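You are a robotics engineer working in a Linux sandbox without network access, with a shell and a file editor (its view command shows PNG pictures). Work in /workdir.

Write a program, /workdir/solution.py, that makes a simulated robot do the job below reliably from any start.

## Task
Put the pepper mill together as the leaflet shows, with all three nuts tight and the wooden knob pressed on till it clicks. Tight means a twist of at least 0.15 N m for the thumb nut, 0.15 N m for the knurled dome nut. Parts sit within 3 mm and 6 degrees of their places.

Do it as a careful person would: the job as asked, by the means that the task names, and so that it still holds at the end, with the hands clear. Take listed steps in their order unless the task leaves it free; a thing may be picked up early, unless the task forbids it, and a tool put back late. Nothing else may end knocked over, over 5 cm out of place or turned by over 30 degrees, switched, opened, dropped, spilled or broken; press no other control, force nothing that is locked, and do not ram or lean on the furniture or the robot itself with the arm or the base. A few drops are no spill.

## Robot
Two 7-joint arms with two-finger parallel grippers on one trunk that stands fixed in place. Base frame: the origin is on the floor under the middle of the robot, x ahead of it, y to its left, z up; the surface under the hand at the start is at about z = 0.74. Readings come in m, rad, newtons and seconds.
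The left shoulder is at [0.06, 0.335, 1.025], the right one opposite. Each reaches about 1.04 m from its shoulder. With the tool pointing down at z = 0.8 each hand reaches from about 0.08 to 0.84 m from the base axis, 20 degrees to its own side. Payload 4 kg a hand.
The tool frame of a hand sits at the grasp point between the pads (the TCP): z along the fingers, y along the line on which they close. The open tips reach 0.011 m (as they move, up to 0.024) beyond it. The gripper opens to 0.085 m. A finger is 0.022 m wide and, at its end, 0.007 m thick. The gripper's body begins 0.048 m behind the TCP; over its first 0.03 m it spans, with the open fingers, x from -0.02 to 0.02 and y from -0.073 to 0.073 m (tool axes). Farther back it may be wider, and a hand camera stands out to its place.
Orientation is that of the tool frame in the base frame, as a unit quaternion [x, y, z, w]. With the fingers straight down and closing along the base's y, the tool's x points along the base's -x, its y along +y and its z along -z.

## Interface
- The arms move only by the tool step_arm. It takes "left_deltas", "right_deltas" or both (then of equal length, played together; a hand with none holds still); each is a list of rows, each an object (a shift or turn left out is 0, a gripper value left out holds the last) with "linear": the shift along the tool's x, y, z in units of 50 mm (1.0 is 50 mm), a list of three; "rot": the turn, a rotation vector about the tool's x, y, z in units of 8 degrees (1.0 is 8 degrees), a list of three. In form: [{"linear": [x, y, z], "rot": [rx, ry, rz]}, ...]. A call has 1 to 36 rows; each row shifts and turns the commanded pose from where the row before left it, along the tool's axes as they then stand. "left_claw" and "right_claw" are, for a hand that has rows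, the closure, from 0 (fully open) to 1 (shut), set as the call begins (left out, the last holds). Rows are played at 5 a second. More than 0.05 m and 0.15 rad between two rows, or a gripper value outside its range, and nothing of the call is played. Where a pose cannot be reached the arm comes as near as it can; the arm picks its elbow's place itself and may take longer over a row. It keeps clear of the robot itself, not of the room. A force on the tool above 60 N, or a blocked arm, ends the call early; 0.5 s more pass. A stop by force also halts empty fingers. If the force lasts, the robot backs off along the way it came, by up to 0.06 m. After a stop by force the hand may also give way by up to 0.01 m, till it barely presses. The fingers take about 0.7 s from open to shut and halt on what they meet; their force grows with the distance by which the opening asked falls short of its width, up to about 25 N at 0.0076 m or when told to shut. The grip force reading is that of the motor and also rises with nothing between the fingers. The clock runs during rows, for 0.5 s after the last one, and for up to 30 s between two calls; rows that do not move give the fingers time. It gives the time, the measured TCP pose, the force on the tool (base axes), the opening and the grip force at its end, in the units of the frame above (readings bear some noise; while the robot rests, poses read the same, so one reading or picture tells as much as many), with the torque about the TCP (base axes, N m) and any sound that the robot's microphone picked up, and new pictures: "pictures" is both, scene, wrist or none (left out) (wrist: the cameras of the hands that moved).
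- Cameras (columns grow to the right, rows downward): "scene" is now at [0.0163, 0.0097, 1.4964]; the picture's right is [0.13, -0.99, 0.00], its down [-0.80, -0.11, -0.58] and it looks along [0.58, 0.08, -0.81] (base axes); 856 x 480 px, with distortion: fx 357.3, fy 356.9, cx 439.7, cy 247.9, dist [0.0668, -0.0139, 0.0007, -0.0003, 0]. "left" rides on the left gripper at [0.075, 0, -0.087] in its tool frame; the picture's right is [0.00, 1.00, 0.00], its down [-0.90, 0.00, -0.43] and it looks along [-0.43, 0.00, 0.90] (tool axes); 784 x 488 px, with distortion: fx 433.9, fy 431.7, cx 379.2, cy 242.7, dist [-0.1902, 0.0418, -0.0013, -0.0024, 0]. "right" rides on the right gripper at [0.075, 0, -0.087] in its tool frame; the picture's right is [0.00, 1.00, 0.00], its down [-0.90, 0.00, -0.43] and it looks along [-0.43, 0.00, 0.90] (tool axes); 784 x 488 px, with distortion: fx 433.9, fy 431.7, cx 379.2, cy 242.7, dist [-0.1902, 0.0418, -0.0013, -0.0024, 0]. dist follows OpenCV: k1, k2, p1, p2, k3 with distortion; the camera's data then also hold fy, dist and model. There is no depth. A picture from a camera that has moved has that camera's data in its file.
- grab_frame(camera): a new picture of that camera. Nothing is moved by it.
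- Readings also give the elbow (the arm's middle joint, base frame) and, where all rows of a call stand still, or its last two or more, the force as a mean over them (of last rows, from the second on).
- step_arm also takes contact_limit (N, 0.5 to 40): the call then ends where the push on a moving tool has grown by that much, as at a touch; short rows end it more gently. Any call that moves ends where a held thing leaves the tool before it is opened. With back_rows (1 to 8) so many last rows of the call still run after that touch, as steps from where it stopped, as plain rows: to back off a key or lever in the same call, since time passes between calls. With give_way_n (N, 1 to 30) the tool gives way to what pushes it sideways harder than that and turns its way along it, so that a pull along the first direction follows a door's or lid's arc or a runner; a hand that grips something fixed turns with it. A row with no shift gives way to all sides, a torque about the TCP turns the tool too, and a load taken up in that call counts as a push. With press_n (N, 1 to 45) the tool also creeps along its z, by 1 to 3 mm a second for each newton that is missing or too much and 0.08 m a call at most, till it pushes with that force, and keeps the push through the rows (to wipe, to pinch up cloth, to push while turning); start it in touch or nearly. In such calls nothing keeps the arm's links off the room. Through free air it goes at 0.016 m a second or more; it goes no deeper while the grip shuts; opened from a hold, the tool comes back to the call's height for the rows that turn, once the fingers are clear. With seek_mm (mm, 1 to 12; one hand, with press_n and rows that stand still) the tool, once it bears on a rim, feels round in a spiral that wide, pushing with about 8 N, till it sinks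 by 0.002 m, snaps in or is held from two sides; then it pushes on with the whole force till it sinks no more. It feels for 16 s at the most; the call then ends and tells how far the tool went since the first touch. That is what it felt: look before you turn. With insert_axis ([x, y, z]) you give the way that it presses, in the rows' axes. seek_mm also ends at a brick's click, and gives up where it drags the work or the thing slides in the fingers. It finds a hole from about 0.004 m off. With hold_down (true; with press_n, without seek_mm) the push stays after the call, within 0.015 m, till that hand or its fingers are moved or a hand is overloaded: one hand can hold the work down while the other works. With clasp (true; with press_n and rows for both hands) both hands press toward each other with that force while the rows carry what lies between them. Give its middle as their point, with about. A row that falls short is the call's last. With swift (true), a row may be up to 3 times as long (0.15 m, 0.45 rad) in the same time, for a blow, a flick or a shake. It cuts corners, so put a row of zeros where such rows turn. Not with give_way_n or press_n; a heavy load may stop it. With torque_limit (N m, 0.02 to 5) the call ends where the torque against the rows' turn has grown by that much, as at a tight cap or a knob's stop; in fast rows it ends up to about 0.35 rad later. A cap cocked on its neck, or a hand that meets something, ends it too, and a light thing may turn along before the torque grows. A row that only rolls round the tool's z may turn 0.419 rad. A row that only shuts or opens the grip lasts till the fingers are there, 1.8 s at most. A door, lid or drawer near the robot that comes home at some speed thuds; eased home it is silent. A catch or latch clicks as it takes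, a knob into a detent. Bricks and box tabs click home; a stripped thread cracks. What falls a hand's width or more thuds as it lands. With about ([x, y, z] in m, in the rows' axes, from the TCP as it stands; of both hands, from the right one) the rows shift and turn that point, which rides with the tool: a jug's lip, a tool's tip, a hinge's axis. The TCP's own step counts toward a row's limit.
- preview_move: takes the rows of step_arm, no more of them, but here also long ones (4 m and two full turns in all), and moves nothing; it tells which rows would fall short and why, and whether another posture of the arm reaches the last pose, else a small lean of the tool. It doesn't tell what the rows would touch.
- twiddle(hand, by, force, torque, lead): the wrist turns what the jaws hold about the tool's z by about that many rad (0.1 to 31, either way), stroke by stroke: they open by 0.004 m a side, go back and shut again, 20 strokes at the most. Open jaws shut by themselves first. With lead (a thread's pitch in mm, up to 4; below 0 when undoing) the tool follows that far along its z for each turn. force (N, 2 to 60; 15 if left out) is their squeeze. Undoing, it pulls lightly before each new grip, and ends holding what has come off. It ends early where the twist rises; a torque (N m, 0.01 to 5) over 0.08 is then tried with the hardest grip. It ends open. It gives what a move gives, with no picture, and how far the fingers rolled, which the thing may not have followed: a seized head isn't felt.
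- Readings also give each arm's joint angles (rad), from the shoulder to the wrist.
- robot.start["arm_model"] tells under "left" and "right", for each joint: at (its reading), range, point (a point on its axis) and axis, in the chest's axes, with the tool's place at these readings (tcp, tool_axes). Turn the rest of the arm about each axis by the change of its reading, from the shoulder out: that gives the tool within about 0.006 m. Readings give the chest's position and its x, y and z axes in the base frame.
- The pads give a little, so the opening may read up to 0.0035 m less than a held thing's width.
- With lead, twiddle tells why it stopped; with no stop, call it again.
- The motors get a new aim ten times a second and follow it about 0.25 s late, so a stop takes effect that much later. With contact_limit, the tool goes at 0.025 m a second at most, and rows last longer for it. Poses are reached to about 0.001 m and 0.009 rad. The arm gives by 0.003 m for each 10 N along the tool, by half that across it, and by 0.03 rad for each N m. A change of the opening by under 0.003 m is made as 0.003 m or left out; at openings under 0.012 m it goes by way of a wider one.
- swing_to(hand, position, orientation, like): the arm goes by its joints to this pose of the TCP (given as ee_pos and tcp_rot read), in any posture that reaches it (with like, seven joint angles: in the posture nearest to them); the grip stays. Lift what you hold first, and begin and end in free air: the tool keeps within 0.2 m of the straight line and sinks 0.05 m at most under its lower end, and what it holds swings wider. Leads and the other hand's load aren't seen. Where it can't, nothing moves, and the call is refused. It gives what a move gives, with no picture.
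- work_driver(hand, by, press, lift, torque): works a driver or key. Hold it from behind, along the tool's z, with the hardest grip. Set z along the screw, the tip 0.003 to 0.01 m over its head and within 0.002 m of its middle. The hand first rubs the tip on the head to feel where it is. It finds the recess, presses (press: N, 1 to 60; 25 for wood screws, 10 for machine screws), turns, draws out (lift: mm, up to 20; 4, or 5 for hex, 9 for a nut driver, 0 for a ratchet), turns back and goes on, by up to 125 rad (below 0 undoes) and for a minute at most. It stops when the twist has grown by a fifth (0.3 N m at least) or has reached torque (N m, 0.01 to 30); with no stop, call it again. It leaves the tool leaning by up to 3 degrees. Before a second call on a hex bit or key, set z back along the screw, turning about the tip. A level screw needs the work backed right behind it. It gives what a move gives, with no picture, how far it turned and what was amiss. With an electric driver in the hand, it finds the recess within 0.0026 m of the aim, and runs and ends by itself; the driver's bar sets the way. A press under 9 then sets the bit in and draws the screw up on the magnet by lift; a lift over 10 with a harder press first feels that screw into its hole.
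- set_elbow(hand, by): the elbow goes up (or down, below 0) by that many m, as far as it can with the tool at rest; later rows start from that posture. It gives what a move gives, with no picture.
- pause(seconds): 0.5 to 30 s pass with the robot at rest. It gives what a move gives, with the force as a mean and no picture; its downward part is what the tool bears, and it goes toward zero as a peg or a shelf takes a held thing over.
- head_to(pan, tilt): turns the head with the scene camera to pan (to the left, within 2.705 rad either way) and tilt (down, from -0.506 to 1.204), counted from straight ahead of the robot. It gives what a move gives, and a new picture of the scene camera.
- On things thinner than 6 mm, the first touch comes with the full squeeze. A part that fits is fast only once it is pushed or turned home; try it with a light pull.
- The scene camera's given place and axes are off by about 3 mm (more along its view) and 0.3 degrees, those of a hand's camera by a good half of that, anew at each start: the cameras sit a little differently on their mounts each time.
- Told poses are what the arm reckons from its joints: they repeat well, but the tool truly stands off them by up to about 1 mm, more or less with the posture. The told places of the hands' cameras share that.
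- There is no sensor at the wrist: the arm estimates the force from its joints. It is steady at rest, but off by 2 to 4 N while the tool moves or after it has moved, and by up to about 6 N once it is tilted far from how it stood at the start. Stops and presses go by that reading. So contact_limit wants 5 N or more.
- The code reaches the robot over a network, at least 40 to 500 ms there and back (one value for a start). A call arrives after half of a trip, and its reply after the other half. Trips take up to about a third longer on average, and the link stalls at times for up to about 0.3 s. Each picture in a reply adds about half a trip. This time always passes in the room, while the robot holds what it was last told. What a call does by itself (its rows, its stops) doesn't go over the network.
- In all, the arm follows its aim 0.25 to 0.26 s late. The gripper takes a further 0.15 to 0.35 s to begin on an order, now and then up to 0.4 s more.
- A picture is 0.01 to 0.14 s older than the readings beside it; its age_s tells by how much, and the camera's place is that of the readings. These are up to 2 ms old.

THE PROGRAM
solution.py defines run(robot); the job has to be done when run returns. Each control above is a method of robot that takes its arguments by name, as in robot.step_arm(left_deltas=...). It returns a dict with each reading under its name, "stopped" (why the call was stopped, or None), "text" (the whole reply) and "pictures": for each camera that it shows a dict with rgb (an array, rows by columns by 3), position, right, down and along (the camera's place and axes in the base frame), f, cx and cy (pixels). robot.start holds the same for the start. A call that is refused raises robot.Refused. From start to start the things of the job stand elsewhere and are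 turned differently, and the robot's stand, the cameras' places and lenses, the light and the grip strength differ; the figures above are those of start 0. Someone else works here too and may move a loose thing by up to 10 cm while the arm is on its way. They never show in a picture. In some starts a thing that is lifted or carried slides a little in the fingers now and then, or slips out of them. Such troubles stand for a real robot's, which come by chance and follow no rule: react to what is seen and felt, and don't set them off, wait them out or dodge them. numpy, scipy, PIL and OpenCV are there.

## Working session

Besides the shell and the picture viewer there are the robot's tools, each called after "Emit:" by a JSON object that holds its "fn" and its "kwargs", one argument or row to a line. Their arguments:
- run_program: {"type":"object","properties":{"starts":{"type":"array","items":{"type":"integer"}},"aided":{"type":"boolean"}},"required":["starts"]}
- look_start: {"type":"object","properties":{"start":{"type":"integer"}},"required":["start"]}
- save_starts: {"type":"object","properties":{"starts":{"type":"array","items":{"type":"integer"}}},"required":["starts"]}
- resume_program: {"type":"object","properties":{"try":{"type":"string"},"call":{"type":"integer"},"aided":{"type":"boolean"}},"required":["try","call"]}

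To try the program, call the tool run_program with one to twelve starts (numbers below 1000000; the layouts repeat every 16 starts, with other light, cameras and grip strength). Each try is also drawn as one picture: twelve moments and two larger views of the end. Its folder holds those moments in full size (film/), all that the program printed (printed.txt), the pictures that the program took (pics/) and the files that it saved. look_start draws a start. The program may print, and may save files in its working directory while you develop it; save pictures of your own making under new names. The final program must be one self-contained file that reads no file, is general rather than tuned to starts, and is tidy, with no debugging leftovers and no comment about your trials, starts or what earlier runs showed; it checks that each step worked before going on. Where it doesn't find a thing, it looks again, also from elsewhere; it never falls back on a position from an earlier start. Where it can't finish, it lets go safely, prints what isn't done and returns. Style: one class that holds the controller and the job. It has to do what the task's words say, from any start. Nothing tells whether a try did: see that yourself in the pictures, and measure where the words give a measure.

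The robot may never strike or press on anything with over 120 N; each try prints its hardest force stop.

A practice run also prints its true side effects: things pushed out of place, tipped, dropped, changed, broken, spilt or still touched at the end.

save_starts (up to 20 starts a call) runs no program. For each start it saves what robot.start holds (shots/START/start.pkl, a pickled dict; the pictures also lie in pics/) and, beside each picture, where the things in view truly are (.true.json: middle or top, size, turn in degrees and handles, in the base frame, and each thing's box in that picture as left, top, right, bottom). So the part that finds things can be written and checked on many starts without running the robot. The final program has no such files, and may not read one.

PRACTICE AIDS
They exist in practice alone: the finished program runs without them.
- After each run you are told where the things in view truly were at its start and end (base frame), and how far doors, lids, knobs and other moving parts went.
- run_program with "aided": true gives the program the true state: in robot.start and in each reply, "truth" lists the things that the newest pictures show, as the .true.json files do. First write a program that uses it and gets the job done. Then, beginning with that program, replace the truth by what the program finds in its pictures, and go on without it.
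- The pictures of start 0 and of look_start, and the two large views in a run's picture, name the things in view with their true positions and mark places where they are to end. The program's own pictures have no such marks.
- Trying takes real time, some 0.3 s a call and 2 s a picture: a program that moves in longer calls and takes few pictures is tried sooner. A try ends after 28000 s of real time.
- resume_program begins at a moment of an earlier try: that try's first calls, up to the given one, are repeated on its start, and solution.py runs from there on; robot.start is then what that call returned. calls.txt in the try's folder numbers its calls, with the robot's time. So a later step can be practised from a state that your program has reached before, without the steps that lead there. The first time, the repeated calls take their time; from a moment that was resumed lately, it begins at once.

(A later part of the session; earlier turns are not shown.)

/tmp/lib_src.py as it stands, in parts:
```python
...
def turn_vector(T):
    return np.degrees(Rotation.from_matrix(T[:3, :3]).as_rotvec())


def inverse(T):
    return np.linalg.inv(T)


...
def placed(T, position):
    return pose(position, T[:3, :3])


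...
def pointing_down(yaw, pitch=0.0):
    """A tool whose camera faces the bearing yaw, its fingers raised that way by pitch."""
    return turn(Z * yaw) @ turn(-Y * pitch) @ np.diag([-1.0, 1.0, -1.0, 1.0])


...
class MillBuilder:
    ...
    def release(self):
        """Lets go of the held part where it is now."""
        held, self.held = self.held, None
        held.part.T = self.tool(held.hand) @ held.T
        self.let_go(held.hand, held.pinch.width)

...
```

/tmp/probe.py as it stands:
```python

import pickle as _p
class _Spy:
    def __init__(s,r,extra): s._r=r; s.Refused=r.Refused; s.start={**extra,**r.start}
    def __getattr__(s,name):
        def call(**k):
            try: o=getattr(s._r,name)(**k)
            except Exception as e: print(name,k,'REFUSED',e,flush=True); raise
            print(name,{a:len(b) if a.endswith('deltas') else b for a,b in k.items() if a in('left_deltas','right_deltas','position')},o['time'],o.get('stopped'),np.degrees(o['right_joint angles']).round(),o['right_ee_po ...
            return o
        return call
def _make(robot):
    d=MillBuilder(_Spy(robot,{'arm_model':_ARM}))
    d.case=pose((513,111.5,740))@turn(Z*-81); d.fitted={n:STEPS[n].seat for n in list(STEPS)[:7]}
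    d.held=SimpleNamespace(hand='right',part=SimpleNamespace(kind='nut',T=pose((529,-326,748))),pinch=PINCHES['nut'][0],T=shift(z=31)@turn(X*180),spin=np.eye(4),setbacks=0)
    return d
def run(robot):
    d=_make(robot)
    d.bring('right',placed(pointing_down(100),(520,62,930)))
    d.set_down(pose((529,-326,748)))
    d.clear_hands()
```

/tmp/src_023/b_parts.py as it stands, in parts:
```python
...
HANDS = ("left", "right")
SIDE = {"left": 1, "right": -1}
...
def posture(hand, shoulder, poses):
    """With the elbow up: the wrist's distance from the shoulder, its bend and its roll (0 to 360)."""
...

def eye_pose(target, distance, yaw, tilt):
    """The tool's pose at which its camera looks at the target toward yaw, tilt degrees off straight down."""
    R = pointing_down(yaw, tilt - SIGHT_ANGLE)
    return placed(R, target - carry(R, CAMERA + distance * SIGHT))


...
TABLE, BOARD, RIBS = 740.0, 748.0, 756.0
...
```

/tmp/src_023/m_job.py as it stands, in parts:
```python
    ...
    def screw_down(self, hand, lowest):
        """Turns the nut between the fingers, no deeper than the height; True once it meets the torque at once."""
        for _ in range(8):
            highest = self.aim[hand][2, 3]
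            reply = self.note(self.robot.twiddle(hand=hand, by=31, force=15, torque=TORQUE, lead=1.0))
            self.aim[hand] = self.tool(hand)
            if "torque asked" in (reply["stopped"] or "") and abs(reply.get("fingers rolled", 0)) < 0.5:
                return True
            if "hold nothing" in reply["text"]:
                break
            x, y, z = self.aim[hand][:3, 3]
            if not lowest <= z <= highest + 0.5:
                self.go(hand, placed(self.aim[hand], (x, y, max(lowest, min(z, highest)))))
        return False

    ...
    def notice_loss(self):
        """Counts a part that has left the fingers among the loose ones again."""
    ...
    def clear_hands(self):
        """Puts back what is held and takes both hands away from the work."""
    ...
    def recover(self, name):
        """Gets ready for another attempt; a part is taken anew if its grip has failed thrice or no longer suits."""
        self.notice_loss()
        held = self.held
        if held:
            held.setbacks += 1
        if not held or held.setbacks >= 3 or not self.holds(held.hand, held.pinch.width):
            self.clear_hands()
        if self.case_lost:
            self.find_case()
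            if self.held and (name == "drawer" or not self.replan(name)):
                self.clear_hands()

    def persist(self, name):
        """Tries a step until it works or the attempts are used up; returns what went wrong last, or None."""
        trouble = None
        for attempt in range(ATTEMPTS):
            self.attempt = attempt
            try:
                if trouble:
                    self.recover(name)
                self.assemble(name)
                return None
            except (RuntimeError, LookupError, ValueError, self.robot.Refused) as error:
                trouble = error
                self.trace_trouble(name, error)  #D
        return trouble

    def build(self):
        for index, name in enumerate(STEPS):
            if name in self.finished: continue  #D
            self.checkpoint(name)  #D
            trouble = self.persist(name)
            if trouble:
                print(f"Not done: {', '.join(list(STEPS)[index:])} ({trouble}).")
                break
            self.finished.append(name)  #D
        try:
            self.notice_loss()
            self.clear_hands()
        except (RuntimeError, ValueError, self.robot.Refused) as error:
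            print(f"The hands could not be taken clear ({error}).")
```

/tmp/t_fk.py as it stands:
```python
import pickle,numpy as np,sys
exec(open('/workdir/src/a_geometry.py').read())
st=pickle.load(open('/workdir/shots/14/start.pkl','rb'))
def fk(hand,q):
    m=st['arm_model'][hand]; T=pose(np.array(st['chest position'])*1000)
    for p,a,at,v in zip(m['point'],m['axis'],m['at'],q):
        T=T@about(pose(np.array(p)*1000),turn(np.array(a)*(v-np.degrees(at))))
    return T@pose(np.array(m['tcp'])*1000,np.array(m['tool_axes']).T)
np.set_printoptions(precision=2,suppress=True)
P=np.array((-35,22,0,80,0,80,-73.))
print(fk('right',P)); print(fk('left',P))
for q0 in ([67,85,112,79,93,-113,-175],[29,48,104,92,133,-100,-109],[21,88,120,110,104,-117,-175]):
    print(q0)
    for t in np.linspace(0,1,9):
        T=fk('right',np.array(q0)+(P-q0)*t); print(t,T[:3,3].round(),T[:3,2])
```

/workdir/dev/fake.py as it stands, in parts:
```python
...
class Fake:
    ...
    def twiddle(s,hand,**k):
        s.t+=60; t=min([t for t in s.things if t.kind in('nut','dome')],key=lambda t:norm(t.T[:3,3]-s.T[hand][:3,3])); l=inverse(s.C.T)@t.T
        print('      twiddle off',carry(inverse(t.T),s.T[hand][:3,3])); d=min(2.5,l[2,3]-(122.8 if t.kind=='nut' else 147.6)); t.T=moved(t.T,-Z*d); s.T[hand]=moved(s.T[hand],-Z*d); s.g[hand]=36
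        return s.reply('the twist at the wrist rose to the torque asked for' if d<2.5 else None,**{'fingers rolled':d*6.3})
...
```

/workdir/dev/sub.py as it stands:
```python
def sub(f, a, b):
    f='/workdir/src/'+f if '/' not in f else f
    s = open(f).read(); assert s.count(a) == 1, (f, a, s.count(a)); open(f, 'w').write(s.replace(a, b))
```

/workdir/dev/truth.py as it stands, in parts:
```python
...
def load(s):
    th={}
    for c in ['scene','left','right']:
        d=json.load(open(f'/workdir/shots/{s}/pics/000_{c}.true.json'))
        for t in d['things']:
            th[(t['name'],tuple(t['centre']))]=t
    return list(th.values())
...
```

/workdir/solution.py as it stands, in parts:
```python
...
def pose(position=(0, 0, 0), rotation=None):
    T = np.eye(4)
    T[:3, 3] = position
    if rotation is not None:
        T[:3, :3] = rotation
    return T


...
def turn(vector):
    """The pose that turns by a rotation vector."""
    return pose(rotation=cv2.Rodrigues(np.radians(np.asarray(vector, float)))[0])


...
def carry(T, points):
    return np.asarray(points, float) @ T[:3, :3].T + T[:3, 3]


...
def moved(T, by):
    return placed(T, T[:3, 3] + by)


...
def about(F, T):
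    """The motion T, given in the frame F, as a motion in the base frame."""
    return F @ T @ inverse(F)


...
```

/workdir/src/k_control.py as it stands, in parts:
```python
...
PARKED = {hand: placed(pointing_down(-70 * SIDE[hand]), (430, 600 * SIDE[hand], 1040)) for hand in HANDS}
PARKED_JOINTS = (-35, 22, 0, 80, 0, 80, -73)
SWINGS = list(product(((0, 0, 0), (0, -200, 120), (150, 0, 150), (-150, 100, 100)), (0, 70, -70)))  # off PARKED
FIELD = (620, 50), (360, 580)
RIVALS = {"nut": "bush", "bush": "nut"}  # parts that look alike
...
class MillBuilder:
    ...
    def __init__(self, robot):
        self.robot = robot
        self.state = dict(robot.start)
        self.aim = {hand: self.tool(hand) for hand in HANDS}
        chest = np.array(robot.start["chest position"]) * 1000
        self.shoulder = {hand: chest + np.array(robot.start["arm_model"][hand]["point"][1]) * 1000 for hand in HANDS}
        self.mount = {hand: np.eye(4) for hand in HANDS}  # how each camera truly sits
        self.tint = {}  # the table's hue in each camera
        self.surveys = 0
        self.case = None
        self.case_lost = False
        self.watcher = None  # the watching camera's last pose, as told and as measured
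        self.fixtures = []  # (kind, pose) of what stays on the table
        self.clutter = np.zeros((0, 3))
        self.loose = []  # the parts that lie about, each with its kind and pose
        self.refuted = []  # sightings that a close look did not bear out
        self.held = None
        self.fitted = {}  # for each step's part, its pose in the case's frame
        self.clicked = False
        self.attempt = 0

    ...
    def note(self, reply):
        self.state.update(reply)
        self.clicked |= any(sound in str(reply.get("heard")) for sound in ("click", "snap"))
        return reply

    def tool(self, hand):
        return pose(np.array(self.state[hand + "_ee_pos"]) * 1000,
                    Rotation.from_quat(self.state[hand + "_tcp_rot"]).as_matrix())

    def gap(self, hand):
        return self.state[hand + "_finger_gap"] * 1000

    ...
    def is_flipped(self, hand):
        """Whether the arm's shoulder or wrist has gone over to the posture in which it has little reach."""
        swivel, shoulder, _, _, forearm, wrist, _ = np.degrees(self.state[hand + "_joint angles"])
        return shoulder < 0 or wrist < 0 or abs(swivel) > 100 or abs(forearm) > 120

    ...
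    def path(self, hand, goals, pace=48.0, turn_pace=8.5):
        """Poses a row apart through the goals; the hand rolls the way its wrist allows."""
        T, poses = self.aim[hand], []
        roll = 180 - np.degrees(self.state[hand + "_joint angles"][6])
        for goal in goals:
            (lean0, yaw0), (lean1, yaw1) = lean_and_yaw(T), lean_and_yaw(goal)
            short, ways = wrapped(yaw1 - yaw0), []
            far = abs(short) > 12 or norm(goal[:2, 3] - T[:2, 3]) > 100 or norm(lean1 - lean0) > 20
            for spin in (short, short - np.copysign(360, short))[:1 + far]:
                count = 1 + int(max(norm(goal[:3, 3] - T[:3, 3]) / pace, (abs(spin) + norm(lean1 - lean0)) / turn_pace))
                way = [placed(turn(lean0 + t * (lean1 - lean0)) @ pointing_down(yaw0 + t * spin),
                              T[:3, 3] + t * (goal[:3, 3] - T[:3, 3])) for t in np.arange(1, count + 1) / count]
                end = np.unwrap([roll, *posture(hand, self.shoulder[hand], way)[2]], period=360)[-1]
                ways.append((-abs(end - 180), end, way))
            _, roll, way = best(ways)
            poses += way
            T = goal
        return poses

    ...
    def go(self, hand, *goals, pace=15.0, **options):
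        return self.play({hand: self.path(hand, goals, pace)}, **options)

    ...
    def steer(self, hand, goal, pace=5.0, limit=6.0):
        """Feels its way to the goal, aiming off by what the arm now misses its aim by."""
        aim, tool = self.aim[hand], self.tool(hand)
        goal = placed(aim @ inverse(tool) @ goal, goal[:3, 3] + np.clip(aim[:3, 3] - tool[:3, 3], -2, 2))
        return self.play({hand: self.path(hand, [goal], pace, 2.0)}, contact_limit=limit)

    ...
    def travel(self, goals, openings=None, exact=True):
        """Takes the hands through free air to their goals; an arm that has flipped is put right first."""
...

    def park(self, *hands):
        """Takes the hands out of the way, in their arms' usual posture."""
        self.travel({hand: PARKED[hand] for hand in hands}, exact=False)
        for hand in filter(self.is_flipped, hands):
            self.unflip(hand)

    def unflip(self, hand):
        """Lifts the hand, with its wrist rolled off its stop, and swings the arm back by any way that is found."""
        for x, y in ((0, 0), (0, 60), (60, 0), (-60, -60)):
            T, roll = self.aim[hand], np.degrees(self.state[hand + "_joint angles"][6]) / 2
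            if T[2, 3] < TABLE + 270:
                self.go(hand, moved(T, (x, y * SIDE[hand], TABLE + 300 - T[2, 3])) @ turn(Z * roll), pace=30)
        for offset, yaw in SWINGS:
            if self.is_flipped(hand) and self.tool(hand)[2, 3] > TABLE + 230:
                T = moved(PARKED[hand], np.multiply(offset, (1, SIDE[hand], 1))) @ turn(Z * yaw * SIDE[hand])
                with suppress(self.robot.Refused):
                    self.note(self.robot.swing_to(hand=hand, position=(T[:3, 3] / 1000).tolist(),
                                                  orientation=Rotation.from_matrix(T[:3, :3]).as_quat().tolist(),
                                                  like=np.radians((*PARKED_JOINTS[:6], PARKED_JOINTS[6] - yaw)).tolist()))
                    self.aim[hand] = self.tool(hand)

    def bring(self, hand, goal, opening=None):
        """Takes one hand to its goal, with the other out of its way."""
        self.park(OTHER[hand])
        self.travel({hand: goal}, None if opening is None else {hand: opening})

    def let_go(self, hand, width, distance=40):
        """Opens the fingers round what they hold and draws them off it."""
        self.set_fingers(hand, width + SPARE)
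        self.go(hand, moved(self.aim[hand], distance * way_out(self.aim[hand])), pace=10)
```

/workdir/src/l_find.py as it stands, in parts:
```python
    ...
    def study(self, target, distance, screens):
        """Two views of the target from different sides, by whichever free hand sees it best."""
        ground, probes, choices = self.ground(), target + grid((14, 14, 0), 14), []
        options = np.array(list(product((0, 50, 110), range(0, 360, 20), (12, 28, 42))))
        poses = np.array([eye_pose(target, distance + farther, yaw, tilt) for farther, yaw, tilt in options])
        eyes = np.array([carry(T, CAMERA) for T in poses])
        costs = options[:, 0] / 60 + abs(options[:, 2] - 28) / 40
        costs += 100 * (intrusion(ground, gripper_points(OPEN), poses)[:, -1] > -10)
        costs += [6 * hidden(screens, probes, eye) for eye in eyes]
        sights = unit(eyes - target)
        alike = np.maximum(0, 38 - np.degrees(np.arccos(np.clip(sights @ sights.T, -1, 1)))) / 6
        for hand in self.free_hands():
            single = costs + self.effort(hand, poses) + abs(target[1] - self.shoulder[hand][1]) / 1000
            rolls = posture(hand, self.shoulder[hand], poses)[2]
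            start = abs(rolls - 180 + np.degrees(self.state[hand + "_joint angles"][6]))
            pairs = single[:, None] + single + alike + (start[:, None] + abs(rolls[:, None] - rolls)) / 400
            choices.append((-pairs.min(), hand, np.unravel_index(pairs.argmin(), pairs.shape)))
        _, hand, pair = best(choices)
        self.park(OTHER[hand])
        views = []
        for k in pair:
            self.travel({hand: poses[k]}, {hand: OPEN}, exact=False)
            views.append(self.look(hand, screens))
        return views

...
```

View /workdir/runs/023_start78/film.png

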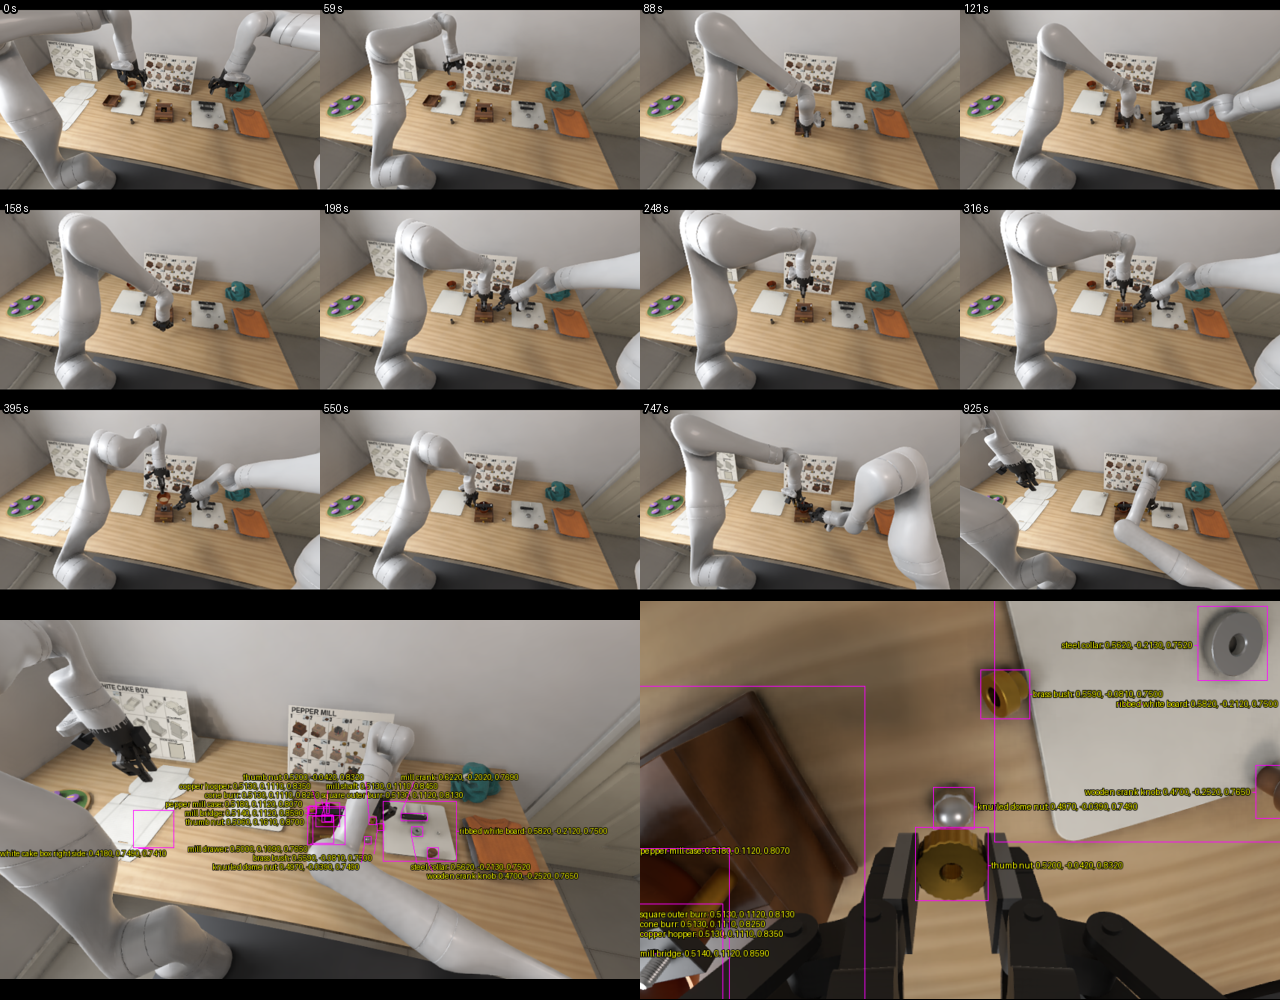

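```bash
cd /workdir; cat >> /tmp/t_fk.py <<'E'
from scipy.optimize import least_squares
rng=np.random.default_rng(0)
lo=np.degrees(np.array(st['arm_model']['right']['range'])).T
sols=[]
for i in range(260):
    G=placed(pointing_down(rng.uniform(0,360),rng.uniform(0,25)),(430+rng.uniform(-30,60),-rng.uniform(430,620),1040))
    def res(q):
        D=inverse(G)@fk('right',q); return np.r_[D[:3,3]/10,turn_vector(D)]
    q0=rng.uniform(lo[0],lo[1])*0.8
    q0[3]=80
    r=least_squares(res,q0,bounds=lo,max_nfev=40)
    q=r.x
    if r.cost<1e-2 and (q[1]<0 or q[5]<0 or abs(q[0])>100 or abs(q[4])>120): sols.append(q)
print(len(sols))
pickle.dump(sols,open('/tmp/flips.pkl','wb'))
for U in ([-35,22,0,80,0,80,-73],[0,10,0,80,0,90,0],[0,0,0,80,0,90,0],[10,0,0,80,0,80,0],[10,-10,0,80,0,80,0]):
    ext=[]
    for q in sols+[np.array([29,48,104,92,133,-100,-109.])]:
        W=np.array([fk('right',a)[:3,3] for a in np.linspace(q,U,13)])
        ext.append([W[:,0].min(),W[:,0].max(),W[:,1].min(),W[:,1].max(),W[:,2].min()])
    ext=np.array(ext); print(U,fk('right',U)[:3,3].round()); print(np.percentile(ext,[0,10,50,90,100],axis=0).round()); print(ext[-1].round())
E
OMP_NUM_THREADS=1 python3 /tmp/t_fk.py | tail -42
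```

```text
0.375 [ 594. -818.  914.] [ 0.51 -0.58 -0.63]
0.5 [ 566. -892.  956.] [ 0.4  -0.76 -0.51]
0.625 [ 507. -913.  970.] [ 0.18 -0.82 -0.55]
0.75 [ 460. -863.  964.] [ 0.   -0.68 -0.73]
0.875 [ 443. -746.  977.] [-0.05 -0.37 -0.93]
1.0 [ 433. -590. 1040.] [-0.03  0.02 -1.  ]
76
[-35, 22, 0, 80, 0, 80, -73] [ 433. -590. 1040.]
[[-549.  433. -975. -590. 1010.]
 [ 310.  435. -873. -579. 1027.]
 [ 415.  653. -661. -501. 1040.]
 [ 433.  773. -590. -352. 1040.]
 [ 433.  846. -590.  280. 1040.]]
[ 433.  700. -872. -478. 1027.]
[0, 10, 0, 80, 0, 90, 0] [ 447. -329. 1130.]
[[ -521.   447. -1008.  -329.  1017.]
 [  321.   447.  -700.  -329.  1036.]
 [  420.   675.  -597.  -329.  1040.]
 [  447.   799.  -500.  -106.  1040.]
 [  447.   850.  -431.   256.  1041.]]
[ 443.  765. -661. -329. 1034.]
[0, 0, 0, 80, 0, 90, 0] [ 423. -329. 1196.]
[[ -523.   423. -1020.  -329.  1021.]
 [  310.   430.  -703.  -329.  1040.]
 [  418.   663.  -579.  -329.  1040.]
 [  423.   783.  -500.  -106.  1040.]
 [  423.   837.  -431.   219.  1041.]]
[ 423.  750. -667. -329. 1037.]
[10, 0, 0, 80, 0, 80, 0] [ 469. -257. 1209.]
[[ -539.   469. -1016.  -257.  1020.]
 [  337.   469.  -648.  -257.  1039.]
 [  427.   681.  -555.  -257.  1040.]
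 [  468.   793.  -482.   -45.  1040.]
 [  469.   836.  -431.   211.  1041.]]
[ 443.  776. -577. -257. 1037.]
[10, -10, 0, 80, 0, 80, 0] [ 431. -264. 1279.]
[[ -537.   431. -1027.  -264.  1024.]
 [  324.   438.  -646.  -264.  1040.]
 [  420.   672.  -557.  -264.  1040.]
 [  431.   774.  -482.   -39.  1040.]
 [  431.   822.  -431.   165.  1041.]]
[ 431.  759. -586. -264. 1037.]
```

```bash
cd /workdir; cat > /tmp/e.py <<'E'
from sub import sub
sub('k_control.py','''PARKED_JOINTS = (-35, 22, 0, 80, 0, 80, -73)
SWINGS = list(product(((0, 0, 0), (0, -200, 120), (150, 0, 150), (-150, 100, 100)), (0, 70, -70)))  # off PARKED
''','''USUAL_JOINTS = (0, 10, 0, 80, 0, 90, 0)
SWING_ROOM = (150, -780, TABLE + 230), (870, 780, 1700)  # the free air over the table
''')
sub('k_control.py','''        chest = np.array(robot.start["chest position"]) * 1000
        self.shoulder = {hand: chest + np.array(robot.start["arm_model"][hand]["point"][1]) * 1000 for hand in HANDS}
''','''        self.chest, self.arms = pose(np.array(robot.start["chest position"]) * 1000), robot.start["arm_model"]
        self.shoulder = {hand: carry(self.chest, np.array(self.arms[hand]["point"][1]) * 1000) for hand in HANDS}
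''')
sub('k_control.py','''    def gap(self, hand):
''','''    def joints(self, hand):
        return np.degrees(self.state[hand + "_joint angles"])

    def gap(self, hand):
''')
sub('k_control.py','''wrist, _ = np.degrees(self.state[hand + "_joint angles"])''','''wrist, _ = self.joints(hand)''')
sub('k_control.py','''roll = 180 - np.degrees(self.state[hand + "_joint angles"][6])''','''roll = 180 - self.joints(hand)[6]''')
sub('l_find.py','''rolls - 180 + np.degrees(self.state[hand + "_joint angles"][6]))''','''rolls - 180 + self.joints(hand)[6])''')
s=open('/workdir/src/k_control.py').read()
a=s.index('    def park(self'); b=s.index('    def bring(self')
s=s[:a]+'''    def park(self, *hands):
        """Takes the hands out of the way, in their arms' usual posture."""
        self.travel({hand: PARKED[hand] for hand in hands}, exact=False)
        for hand in filter(self.is_flipped, hands):
            self.hoist(hand)
            self.unflip(hand)
            self.travel({hand: PARKED[hand]}, exact=False)

    def hoist(self, hand):
        """Lifts the hand of a flipped arm well off the table, with the wrist rolled off its stop."""
        for x, y in ((0, 0), (0, 60), (60, 0), (-60, -60)):
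            T, roll = self.aim[hand], self.joints(hand)[6] / 2
            if T[2, 3] < TABLE + 270:
                self.go(hand, moved(T, (x, y * SIDE[hand], TABLE + 300 - T[2, 3])) @ turn(Z * roll), pace=30)

    def unflip(self, hand):
        """Swings the arm back to its usual posture by its joints: at once, or else in stages."""
        for stages in (1, 6, 12):
            way = np.linspace(self.joints(hand), USUAL_JOINTS, stages + 1)
            poses = np.array([self.chest @ tool_at(self.arms[hand], angles) for angles in way])
            if self.is_flipped(hand) and (np.clip(poses[:, :3, 3], *SWING_ROOM) == poses[:, :3, 3]).all():
                with suppress(self.robot.Refused):
                    for angles, T in zip(way[1:], poses[1:]):
                        self.note(self.robot.swing_to(hand=hand, position=(T[:3, 3] / 1000).tolist(),
                                                      orientation=Rotation.from_matrix(T[:3, :3]).as_quat().tolist(),
                                                      like=np.radians(angles).tolist()))
                        self.aim[hand] = self.tool(hand)

'''+s[b:]
open('/workdir/src/k_control.py','w').write(s)
sub('b_parts.py','''def eye_pose(target''','''def tool_at(arm, angles):
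    """The tool's pose in the chest's frame at these joint angles, by the arm's model."""
    T = np.eye(4)
    for point, axis, change in zip(arm["point"], arm["axis"], angles - np.degrees(arm["at"])):
        T = T @ about(pose(np.array(point) * 1000), turn(np.array(axis) * change))
    return T @ pose(np.array(arm["tcp"]) * 1000, np.transpose(arm["tool_axes"]))


def eye_pose(target''')
E
dev/py /tmp/e.py
python3 - <<'E'
import pickle,numpy as np
for s in (0,3,14):
    st=pickle.load(open(f'/workdir/shots/{s}/start.pkl','rb'))
    from scipy.spatial.transform import Rotation as R
    for h in ('left','right'):
        print(np.round(st['arm_model'][h]['tool_axes'],4).tolist(), R.from_quat(st[h+'_tcp_rot']).as_matrix().round(4).tolist(), st['chest axes'])
E
cat > dev/mk.sh <<'E'
cd /workdir; cat src/[a-y]_*.py | grep -v '#D$' > solution.py; python3 -c "
import pickle,json; st=pickle.load(open('/workdir/shots/14/start.pkl','rb')); print('_ARM=',{h:{k:v for k,v in st['arm_model'][h].items()} for h in ('left','right')})" >> solution.py; cat /tmp/probe.py >> solution.py; python3 -c "import ast;ast.parse(open('solution.py').read())"
E
bash dev/mk.sh; grep -n "^_ARM" solution.py | cut -c1-200
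```

```text
[[-1.0, 0.0009, -0.0007], [0.0009, 1.0, -0.0004], [0.0007, -0.0004, -1.0]] [[-1.0, 0.0, 0.0], [0.0, 1.0, 0.0], [0.0, 0.0, -1.0]] [[1.0, 0.0004, 0.0], [-0.0004, 1.0, 0.0], [0.0, 0.0, 1.0]]
[[-1.0, -0.0014, -0.0003], [-0.0014, 1.0, 0.0003], [0.0003, 0.0003, -1.0]] [[-1.0, -0.002, 0.0], [-0.002, 1.0, 0.0], [-0.0, 0.0, -1.0]] [[1.0, 0.0004, 0.0], [-0.0004, 1.0, 0.0], [0.0, 0.0, 1.0]]
[[-1.0, -0.0001, 0.0003], [-0.0001, 1.0, -0.0001], [-0.0003, -0.0001, -1.0]] [[-1.0, 0.0, 0.0], [0.0, 1.0, 0.0], [0.0, 0.0, -1.0]] [[1.0, 0.0004, 0.0], [-0.0004, 1.0, 0.0], [0.0, 0.0, 1.0]]
[[-1.0, 0.0008, 0.0003], [0.0008, 1.0, -0.0007], [-0.0003, -0.0007, -1.0]] [[-1.0, 0.0, 0.0], [0.0, 1.0, 0.0], [0.0, 0.0, -1.0]] [[1.0, 0.0004, 0.0], [-0.0004, 1.0, 0.0], [0.0, 0.0, 1.0]]
[[-1.0, 0.0001, 0.0014], [0.0001, 1.0, 0.0003], [-0.0014, 0.0003, -1.0]] [[-1.0, 0.0, -0.002], [0.0, 1.0, 0.0], [0.002, 0.0, -1.0]] [[1.0, 0.0, 0.0], [0.0, 1.0, 0.0], [0.0, 0.0, 1.0]]
[[-1.0, 0.0012, -0.0013], [0.0012, 1.0, 0.0025], [0.0013, 0.0025, -1.0]] [[-1.0, 0.002, 0.002], [0.002, 1.0, 0.002], [-0.002, 0.002, -1.0]] [[1.0, 0.0, 0.0], [0.0, 1.0, 0.0], [0.0, 0.0, 1.0]]
2354:_ARM= {'left': {'at': [-0.43371, 0.39026, -0.81664, 1.58738, 0.29234, 1.29294, 2.71503], 'range': [[-3.05433, 3.05433], [-2.19911, 2.19911], [-3.05433, 3.05433], [0.03491, 2.53073], [-3.05433, 3.
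```

Emit:
{"fn": "resume_program", "kwargs": {
  "try": "023_start78",
  "call": 327
}}

```text
start 78: the program ran to its end; ended at 955 s after 30 calls; force stops 0; side effects: none; picture: runs/027_start78/film.png
truly, at the start (base frame, m): pepper mill case middle [0.518, 0.111, 0.807], turned -81.0 degrees; mill drawer middle [0.568, 0.533, 0.764], turned -2.0 degrees; square outer burr middle [0.575, 0.292, 0.763], turned -160.0 degrees; mill shaft middle [0.68, 0.31, 0.803], turned -90.0 degrees; cone burr middle [0.413, 0.321, 0.761], turned -158.0 degrees; copper hopper middle [0.767, 0.451, 0.76], turned 88.0 degrees; mill bridge middle [0.674, -0.205, 0.76], turned -87.0 degrees; brass bush middle [0.559, -0.081, 0.75], turned -7.0 degrees; steel collar middle [0.562, -0.213, 0.752], turned -87.0 degrees; mill crank middle [0.622, -0.202, 0.769], turned -87.0 degrees; thumb nut middle [0.644, 0.183, 0.747], turned -29.0 degrees; thumb nut middle [0.529, -0.326, 0.755], turned 146.0 degrees; knurled dome nut middle [0.497, -0.039, 0.749], turned -17.0 degrees; wooden crank knob middle [0.47, -0.252, 0.765], turned -116.0 degrees; ribbed white board middle [0.582, -0.212, 0.75], turned -87.0 degrees; large white board middle [0.595, 0.4, 0.759], turned -90.0 degrees
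truly, at the end (base frame, m): pepper mill case middle [0.518, 0.112, 0.807], turned -81.0 degrees; mill drawer middle [0.5, 0.11, 0.765], turned -81.0 degrees; square outer burr middle [0.513, 0.112, 0.813], turned 9.0 degrees; mill shaft middle [0.513, 0.111, 0.845], turned -81.0 degrees; cone burr middle [0.513, 0.111, 0.825], turned 16.0 degrees; copper hopper middle [0.513, 0.112, 0.835], turned -114.0 degrees; mill bridge middle [0.514, 0.112, 0.859], turned -81.0 degrees; brass bush middle [0.559, -0.081, 0.75], turned -7.0 degrees; steel collar middle [0.562, -0.213, 0.752], turned -87.0 degrees; mill crank middle [0.622, -0.202, 0.769], turned -87.0 degrees; thumb nut middle [0.505, 0.161, 0.87], turned -29.0 degrees; thumb nut middle [0.527, -0.326, 0.755], turned -113.0 degrees; knurled dome nut middle [0.497, -0.039, 0.749], turned -17.0 degrees; wooden crank knob middle [0.47, -0.252, 0.765], turned -116.0 degrees; folded orange t-shirt middle [0.555, -0.475, 0.771], turned -89.0 degrees; white cake box right side middle [0.418, 0.749, 0.741], turned to -0.0 degrees (shut 90.0, open 0.0)
truly, parts that move: white cake box right front ear turns from 90 (shut) to 0 (open) degrees: -0 at the start, -0 to -0 on the way, -0 at the end; white cake box right side turns from 90 (shut) to 0 (open) degrees: -0 at the start, -0 to -0 on the way, -0 at the end; white cake box right back ear turns from 90 (shut) to 0 (open) degrees: 0 at the start, 0 to 0 on the way, 0 at the end
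2772340884, -0.6252724416211007, 1.185617961846012]} 914.4 None [  8.  20.  28.  83.  38.  38. -31.] [0.649, -0.6251, 1.1857] 0.025 []
swing_to {'position': [0.6183006605138087, -0.5847940911619491, 1.1579170390360105]} 916.0 None [  7.  18.  24.  83.  30.  48. -24.] [0.6184, -0.585, 1.158] 0.025 []
swing_to {'position': [0.5846417041213811, -0.530654300969031, 1.1349862722182318]} 917.4 None [  4.  16.  16.  82.  23.  59. -19.] [0.5848, -0.5306, 1.1359] 0.025 []
swing_to {'position': [0.5460805038140684, -0.46638402750976393, 1.1210528357683966]} 919.0 None [  4.  14.  12.  81.  14.  69. -12.] [0.5457, -0.4664, 1.1217] 0.025 []
swing_to {'position': [0.5007966889054647, -0.3970499175117496, 1.1189379283778784]} 920.4 None [ 1. 12.  5. 81.  8. 80. -6.] [0.5005, -0.3973, 1.1186] 0.025 []
swing_to {'position': [0.44756473252086315, -0.32866989306558625, 1.1297413867605905]} 921.9 None [ 2. 10.  2. 80. -0. 90.  0.] [0.4475, -0.3283, 1.1301] 0.025 []
step_arm {'right_deltas': 19} 926.5 None [-17.  22.  29.  82. -10.  78. -64.] [0.4285, -0.6002, 1.0393] 0.025 []
step_arm {'right_deltas': 31} 933.5 None [  45.   46.   10.   59.   -8.   76. -116.] [0.5211, 0.0615, 0.9299] 0.023 []
step_arm {'right_deltas': 21} 938.6 None [ -8.  36. -12.  98.  10.  47.  -9.] [0.5283, -0.3262, 0.8437] 0.023 []
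step_arm {'right_deltas': 7} 940.1 stopped in row 5 (right hand): the held thing left the tool; the commanded pose is now the measured one [ -7.  38. -12.  99.  10.  45.  -9.] [0.5291, -0.3261, 0.8234] 0.0 []
step_arm {'right_deltas': 11} 943.4 stopped in row 11 (right hand): the force on the tool changed by as much as was asked; the commanded pose now lies on the row's line, as far along as the tool got [ -7.  42. -10. 101.  11.  39. -10.] [0.5293, -0.3261, 0.7857] 0.0 []
step_arm {'right_deltas': 9} 944.9 stopped in row 4 (right hand): the force on the tool changed by as much as was asked; the commanded pose now lies on the row's line, as far along as the tool got [ -6.  42. -10. 101.  11.  39. -10.] [0.5294, -0.326, 0.7857] 0.0 []
step_arm {'right_deltas': 1} 946.5 None [ -6.  42. -10. 101.  11.  38. -10.] [0.5294, -0.326, 0.7857] 0.0378 []
step_arm {'right_deltas': 4} 948.1 None [ -7.  37. -12.  99.  10.  44.  -9.] [0.5292, -0.326, 0.826] 0.0378 []
step_arm {'right_deltas': 8} 950.6 None [ -8.  34. -12.  97.   9.  50.  -8.] [0.5292, -0.3262, 0.8659] 0.0378 []
step_arm {'right_deltas': 17} 954.8 None [-24.  21.  19.  82.  -7.  78. -67.] [0.4289, -0.6004, 1.0398] 0.0378 []
```

```bash
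cd /workdir; cut -c1-250 runs/027_start78/printed.txt | head -24
```

```text
step_arm {'left_deltas': 7} 888.4 None [  67.   85.  112.   79.   93. -113. -175.] [0.5228, -0.0258, 0.8662] 0.025 []
step_arm {'right_deltas': 31} 893.5 None [  21.   88.  120.  109.  103. -117. -175.] [0.4463, -0.476, 0.8664] 0.025 ['right hand out of reach, approached as far as the arm can: row 21 (row 21: joint 6, 7 at its end (1 is at the ']
step_arm {'right_deltas': 17} 894.9 None [  20.   87.  120.  109.  104. -117. -175.] [0.4442, -0.4838, 0.8663] 0.025 ['right hand out of reach, approached as far as the arm can: row 3 (row 3: joint 6, 7 at its end (1 is at the sh']
step_arm {'right_deltas': 11} 897.9 None [  29.   48.  104.   92.  133.  -99. -110.] [0.4435, -0.4836, 1.0404] 0.025 []
swing_to {'hand': 'right', 'position': [0.44756473252086315, -0.32866989306558625, 1.1297413867605905], 'orientation': [0.9999999962180997, 1.7497626640999868e-05, -8.451312764134695e-05, 1.073148955415484e-05], 'like': [0.0, 0.17453292519943295, 0.0
swing_to {'position': [0.6362543310382532, -0.540606451635687, 1.0648913899320638]} 900.8 None [ 24.  40.  85.  90. 113. -66. -92.] [0.6359, -0.5408, 1.0649] 0.025 []
swing_to {'position': [0.7522095550519913, -0.5861856289585882, 1.171402163758889]} 903.4 None [ 18.  34.  67.  87.  91. -34. -74.] [0.7524, -0.5865, 1.1713] 0.025 []
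swing_to {'hand': 'right', 'position': [0.7494614598926561, -0.6465762479182736, 1.2443793508775234], 'orientation': [0.7842559785133866, -0.007144844798633202, 0.512628152792722, 0.34943366798741], 'like': [0.255, 0.5027664625997165, 0.91, 1.4981317
swing_to {'position': [0.7630178382435161, -0.6066716630092421, 1.2068994991371182]} 905.2 None [ 18.  33.  63.  87.  82. -25. -67.] [0.7628, -0.6066, 1.2068] 0.025 []
swing_to {'position': [0.7608982457908657, -0.6269588263394701, 1.2330985190461088]} 906.6 None [ 17.  31.  60.  86.  76. -16. -64.] [0.7607, -0.6265, 1.233] 0.025 []
swing_to {'position': [0.7485323216529848, -0.6452650856437788, 1.246996265724244]} 908.2 None [ 13.  28.  49.  85.  67.  -2. -54.] [0.7487, -0.6449, 1.2469] 0.025 []
swing_to {'position': [0.7288221828861265, -0.6577803874809187, 1.247349472506944]} 909.7 None [ 12.  26.  44.  85.  60.   8. -48.] [0.7288, -0.6579, 1.2479] 0.025 []
swing_to {'position': [0.7044806922998569, -0.6606013254821507, 1.2350689859307744]} 911.2 None [ 11.  24.  40.  84.  52.  17. -42.] [0.7045, -0.6604, 1.2351] 0.025 []
swing_to {'position': [0.6775097254193339, -0.6504413701369158, 1.2130389572728704]} 912.9 None [  9.  22.  33.  83.  45.  28. -37.] [0.6777, -0.6508, 1.2128] 0.025 []
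swing_to {'position': [0.6488542772340884, -0.6252724416211007, 1.185617961846012]} 914.4 None [  8.  20.  28.  83.  38.  38. -31.] [0.649, -0.6251, 1.1857] 0.025 []
swing_to {'position': [0.6183006605138087, -0.5847940911619491, 1.1579170390360105]} 916.0 None [  7.  18.  24.  83.  30.  48. -24.] [0.6184, -0.585, 1.158] 0.025 []
swing_to {'position': [0.5846417041213811, -0.530654300969031, 1.1349862722182318]} 917.4 None [  4.  16.  16.  82.  23.  59. -19.] [0.5848, -0.5306, 1.1359] 0.025 []
swing_to {'position': [0.5460805038140684, -0.46638402750976393, 1.1210528357683966]} 919.0 None [  4.  14.  12.  81.  14.  69. -12.] [0.5457, -0.4664, 1.1217] 0.025 []
swing_to {'position': [0.5007966889054647, -0.3970499175117496, 1.1189379283778784]} 920.4 None [ 1. 12.  5. 81.  8. 80. -6.] [0.5005, -0.3973, 1.1186] 0.025 []
swing_to {'position': [0.44756473252086315, -0.32866989306558625, 1.1297413867605905]} 921.9 None [ 2. 10.  2. 80. -0. 90.  0.] [0.4475, -0.3283, 1.1301] 0.025 []
step_arm {'right_deltas': 19} 926.5 None [-17.  22.  29.  82. -10.  78. -64.] [0.4285, -0.6002, 1.0393] 0.025 []
step_arm {'right_deltas': 31} 933.5 None [  45.   46.   10.   59.   -8.   76. -116.] [0.5211, 0.0615, 0.9299] 0.023 []
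step_arm {'right_deltas': 21} 938.6 None [ -8.  36. -12.  98.  10.  47.  -9.] [0.5283, -0.3262, 0.8437] 0.023 []
step_arm {'right_deltas': 7} 940.1 stopped in row 5 (right hand): the held thing left the tool; the commanded pose is now the measured one [ -7.  38. -12.  99.  10.  45.  -9.] [0.5291, -0.3261, 0.8234] 0.0 []
```

```bash
cd /workdir; grep REFUSED runs/027_start78/printed.txt | sed 's/.*like/like/'
```

```text
like': [0.0, 0.17453292519943295, 0.0, 1.3962634015954636, 0.0, 1.5707963267948966, 0.0]} REFUSED it found no way there; nothing moved
like': [0.255, 0.5027664625997165, 0.91, 1.498131700797732, 1.1640000000000001, -0.07860183660255166, -0.958]} REFUSED it found no way there; nothing moved
```

```bash
cd /workdir; cat > /tmp/e.py <<'E'
from sub import sub
sub('k_control.py','''        for stages in (1, 6, 12):''','''        for stages in (1, 8, 12):''')
sub('k_control.py','''                with suppress(self.robot.Refused):
                    for angles, T in zip(way[1:], poses[1:]):
''','''                for angles, T in zip(way[1:], poses[1:]):
                    with suppress(self.robot.Refused):
''')
sub('k_control.py','''        self.state = dict(robot.start)
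''','''        self.troubles = (RuntimeError, LookupError, ValueError, robot.Refused)
        self.state = dict(robot.start)
''')
sub('m_job.py','''            except (RuntimeError, LookupError, ValueError, self.robot.Refused) as error:
                trouble = error
''','''            except self.troubles as error:
                trouble = error
                print(f"Attempt {attempt + 1} at the {name} failed: {error}.")
''')
sub('m_job.py','''        try:
            self.notice_loss()
            self.clear_hands()
        except (RuntimeError, ValueError, self.robot.Refused) as error:
            print(f"The hands could not be taken clear ({error}).")
''','''        self.withdraw()
''')
sub('m_job.py','''    def build(self):
''','''    def withdraw(self):
        """Ends with empty hands away from the work; a part that cannot be put back is lowered where it is."""
        for last_resort in (False, False, True):
            try:
                self.notice_loss()
                if self.held and last_resort:
                    aim = self.aim[self.held.hand]
                    self.steer(self.held.hand, placed(aim, (*aim[:2, 3], TABLE)))
                    self.release()
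                self.clear_hands()
                return
            except self.troubles as error:
                print(f"The hands could not be taken clear: {error}.")

    def build(self):
''')
sub('m_job.py','''        for _ in range(8):
            highest = self.aim[hand][2, 3]
            reply = self.note(self.robot.twiddle(hand=hand, by=31,''','''        for _ in range(14):
            highest = self.aim[hand][2, 3]
            reply = self.note(self.robot.twiddle(hand=hand, by=16,''')
E
dev/py /tmp/e.py; grep -h twiddle -B1 runs/023_start59/calls.txt runs/023_start73/calls.txt; grep -n "twiddle" runs/022_start18/printed.txt | cut -c1-420 | head -30
```

```text
302 587.9 s step_arm
303 653.0 s twiddle
304 726.0 s twiddle
305 765.4 s twiddle
306 777.1 s twiddle
--
352 866.6 s step_arm
353 927.6 s twiddle
354 999.3 s twiddle
355 1060.6 s twiddle
356 1072.3 s twiddle
--
501 1333.6 s step_arm
502 1398.1 s twiddle
503 1469.6 s twiddle
504 1509.9 s twiddle
505 1521.7 s twiddle
--
280 534.0 s step_arm
281 599.3 s twiddle
282 671.5 s twiddle
283 710.9 s twiddle
284 722.1 s twiddle
--
329 803.1 s step_arm
330 863.0 s twiddle
331 935.2 s twiddle
332 989.4 s twiddle
333 1001.2 s twiddle
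--
478 1264.5 s step_arm
479 1329.7 s twiddle
480 1400.1 s twiddle
481 1441.8 s twiddle
482 1454.0 s twiddle
```

```bash
cd /workdir; cat dev/build.sh; dev/build.sh final; python3 dev/lint.py; wc solution.py; grep -n "#" solution.py | grep -v "# -----" | cut -c1-170; grep -n -i "start [0-9]\|trial\|debug\|TODO\|earlier run\|truth" solution.py | cut -c1-170; awk 'length>122' solution.py | wc -l; (time dev/py fake.py blind 9) 2>&1 | tail -22
```

```text
#!/bin/bash
# usage: build.sh [checkpoint.pkl] -> dev solution with recorder;  build.sh final -> clean solution
cd /workdir
if [ "$1" = final ]; then cat src/[a-z]_*.py | grep -v '#D$' > solution.py
else
cat src/[a-y]_*.py dev/rec.py > solution.py
if [ -n "$1" ]; then n=$(basename $1 .pkl | cut -d_ -f2); echo "_CK={'n':int('$n'),'vars':_pickle.loads(__import__('base64').b64decode('$(base64 -w0 $1)'))}" >> solution.py; else echo "_CK=None" >> solution.py; fi
echo "_LIMIT=${LIMIT:-9000}" >> solution.py; cat dev/trace.py >> solution.py
fi
python3 -c "import ast;ast.parse(open('solution.py').read())"; wc -l solution.py; date
2367 solution.py
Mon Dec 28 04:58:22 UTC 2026
  2367  15058 117491 solution.py
456:# What is fixed on the board that holds the shaft, and on the one that bears the bridge.
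459:# Colours as log ratios (red/green, green/blue, brightness) to the table top's, and their spreads.
474:# The turn about its z after which a part that is not round looks the same.
477:# The tilts at which things may come to rest.
482:# The things that face the robot: their least yaw, and the span from there.
767:    return score * (0.75 if kind == "dome" and T[2, 2] < -0.9 else 1)  # it seldom balances on its cap
963:        view.responses.clear()  # to spare memory
998:# How things may have moved: the likely spread of their shift and turn, the shifts and turns
999:# to try, and the toll for each mm or degree of them.
1156:# The tilts at which a part may be set down, in order of choice, where it is not only upright.
1254:# Where to try again, as x, y and yaw, when a part catches on a ledge.
1259:# Where the drawer's way in is checked, as y, and how much higher it is tried when it catches.
1262:PUSH_OFFSET = 29.7  # from the drawer's front to the TCP, when the side of the fingers touches its knob
1295:SWING_ROOM = (150, -780, TABLE + 230), (870, 780, 1700)  # the free air over the table
1297:RIVALS = {"nut": "bush", "bush": "nut"}  # parts that look alike
1298:FAINT = ("cone", "dome")  # parts that are looked for last, as other things may pass for them
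1300:TORQUE = 0.25  # N m; well over what the nuts need to be tight
1313:        self.mount = {hand: np.eye(4) for hand in HANDS}  # how each camera truly sits
1314:        self.tint = {}  # the table's hue in each camera
1318:        self.watcher = None  # the watching camera's last pose, as told and as measured
1319:        self.fixtures = []  # (kind, pose) of what stays on the table
1321:        self.loose = []  # the parts that lie about, each with its kind and pose
1322:        self.refuted = []  # sightings that a close look did not bear out
1324:        self.fitted = {}  # for each step's part, its pose in the case's frame
889:    trials = []
893:            trials.append((merit(views, kind, P, screens), P))
896:            trials.append((0.9 * merit(views, kind, P, screens), P))
897:    return best(trials)
924:    s, spots, trials = SHAPES[kind], grid((66, 66, 0), 3.0), []
942:            trials.append((scores.max(), moved(T, offsets[scores.argmax()])))
943:    likely = ranked((score * paint(views, kind, s, T) ** 0.5, T) for score, T in ranked(trials)[:300])
1025:    offsets, trials = offsets @ F[:3, :3].T, []
1030:            trials.append((scores.max(), moved(P, offsets[scores.argmax()])))
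1032:    starts = [T, *(P for _, P in ranked(trials)[:3])]
1373:        trials = [(sweep(own, pads, pose(depth * told[:3, 2]), sideways, 1, most=200), depth)
1375:        _, scores, depth = best((scores.max(), scores, depth) for scores, depth in trials)
0
   # gripped dome 24.60 [ 1.  -0.  28.4] [ 1.   0.  28.4]
   # watch left [240  30  62] 0.54 [0.5 0.5]
   # ledge dome nut 158.80 try 0 [  0.   -0.  154.4] [ 0. -0.]
   # pin 6.00 [ 0. -0.  0.]
      twiddle off [ 0.   0.  27.7]
      twiddle off [ 0.   0.  27.7]
      twiddle off [ 0.   0.  27.7]
      twiddle off [ 0.   0.  28.5]
   # CHECKPOINT knob 309 cpu 26
   # plan knob right 0.56 [ 744.  -410.   790.7] lean 0 yaw 92 grip [ 0.   0.  42.7] goal [570.3 -55.8 930.5] lean 0 yaw 88
      grip knob
   # gripped knob 30.00 [ 0.   0.  42.7] [-0.   0.  42.7]
   # watch left [240  30  62] 0.63 [0.5 0.5]
   # ledge knob 165.80 try 0 [ 78.   -0.  160.3] [78.  0.]
   # press 20 [ 0.   0.  -0.2] True
wall 27 cpu 28 calls 331 done 13
sim time 1378
case [ 0. -0.  0.] | drawer [  0.  -56.7  10.2] | burr [ 0.2 -0.  58. ] | shaft [ 0. -0. 50.] | cone [-0. -0. 64.] | hopper [ 0.  0. 75.] | bridge [ -0.   0. 115.] | bush [  0.  -0. 115.] | collar [ -0.   -0.  131.8] | crank [  0.   -0.  139.8] | nut [-50.   -0.  122.8] | nut [ 50.    0.  122.8] | dome [  0.   -0.  147.6] | knob [ 78.   -0.  147.6]

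real	0m27.653s
user	0m26.794s
sys	0m0.970s
```

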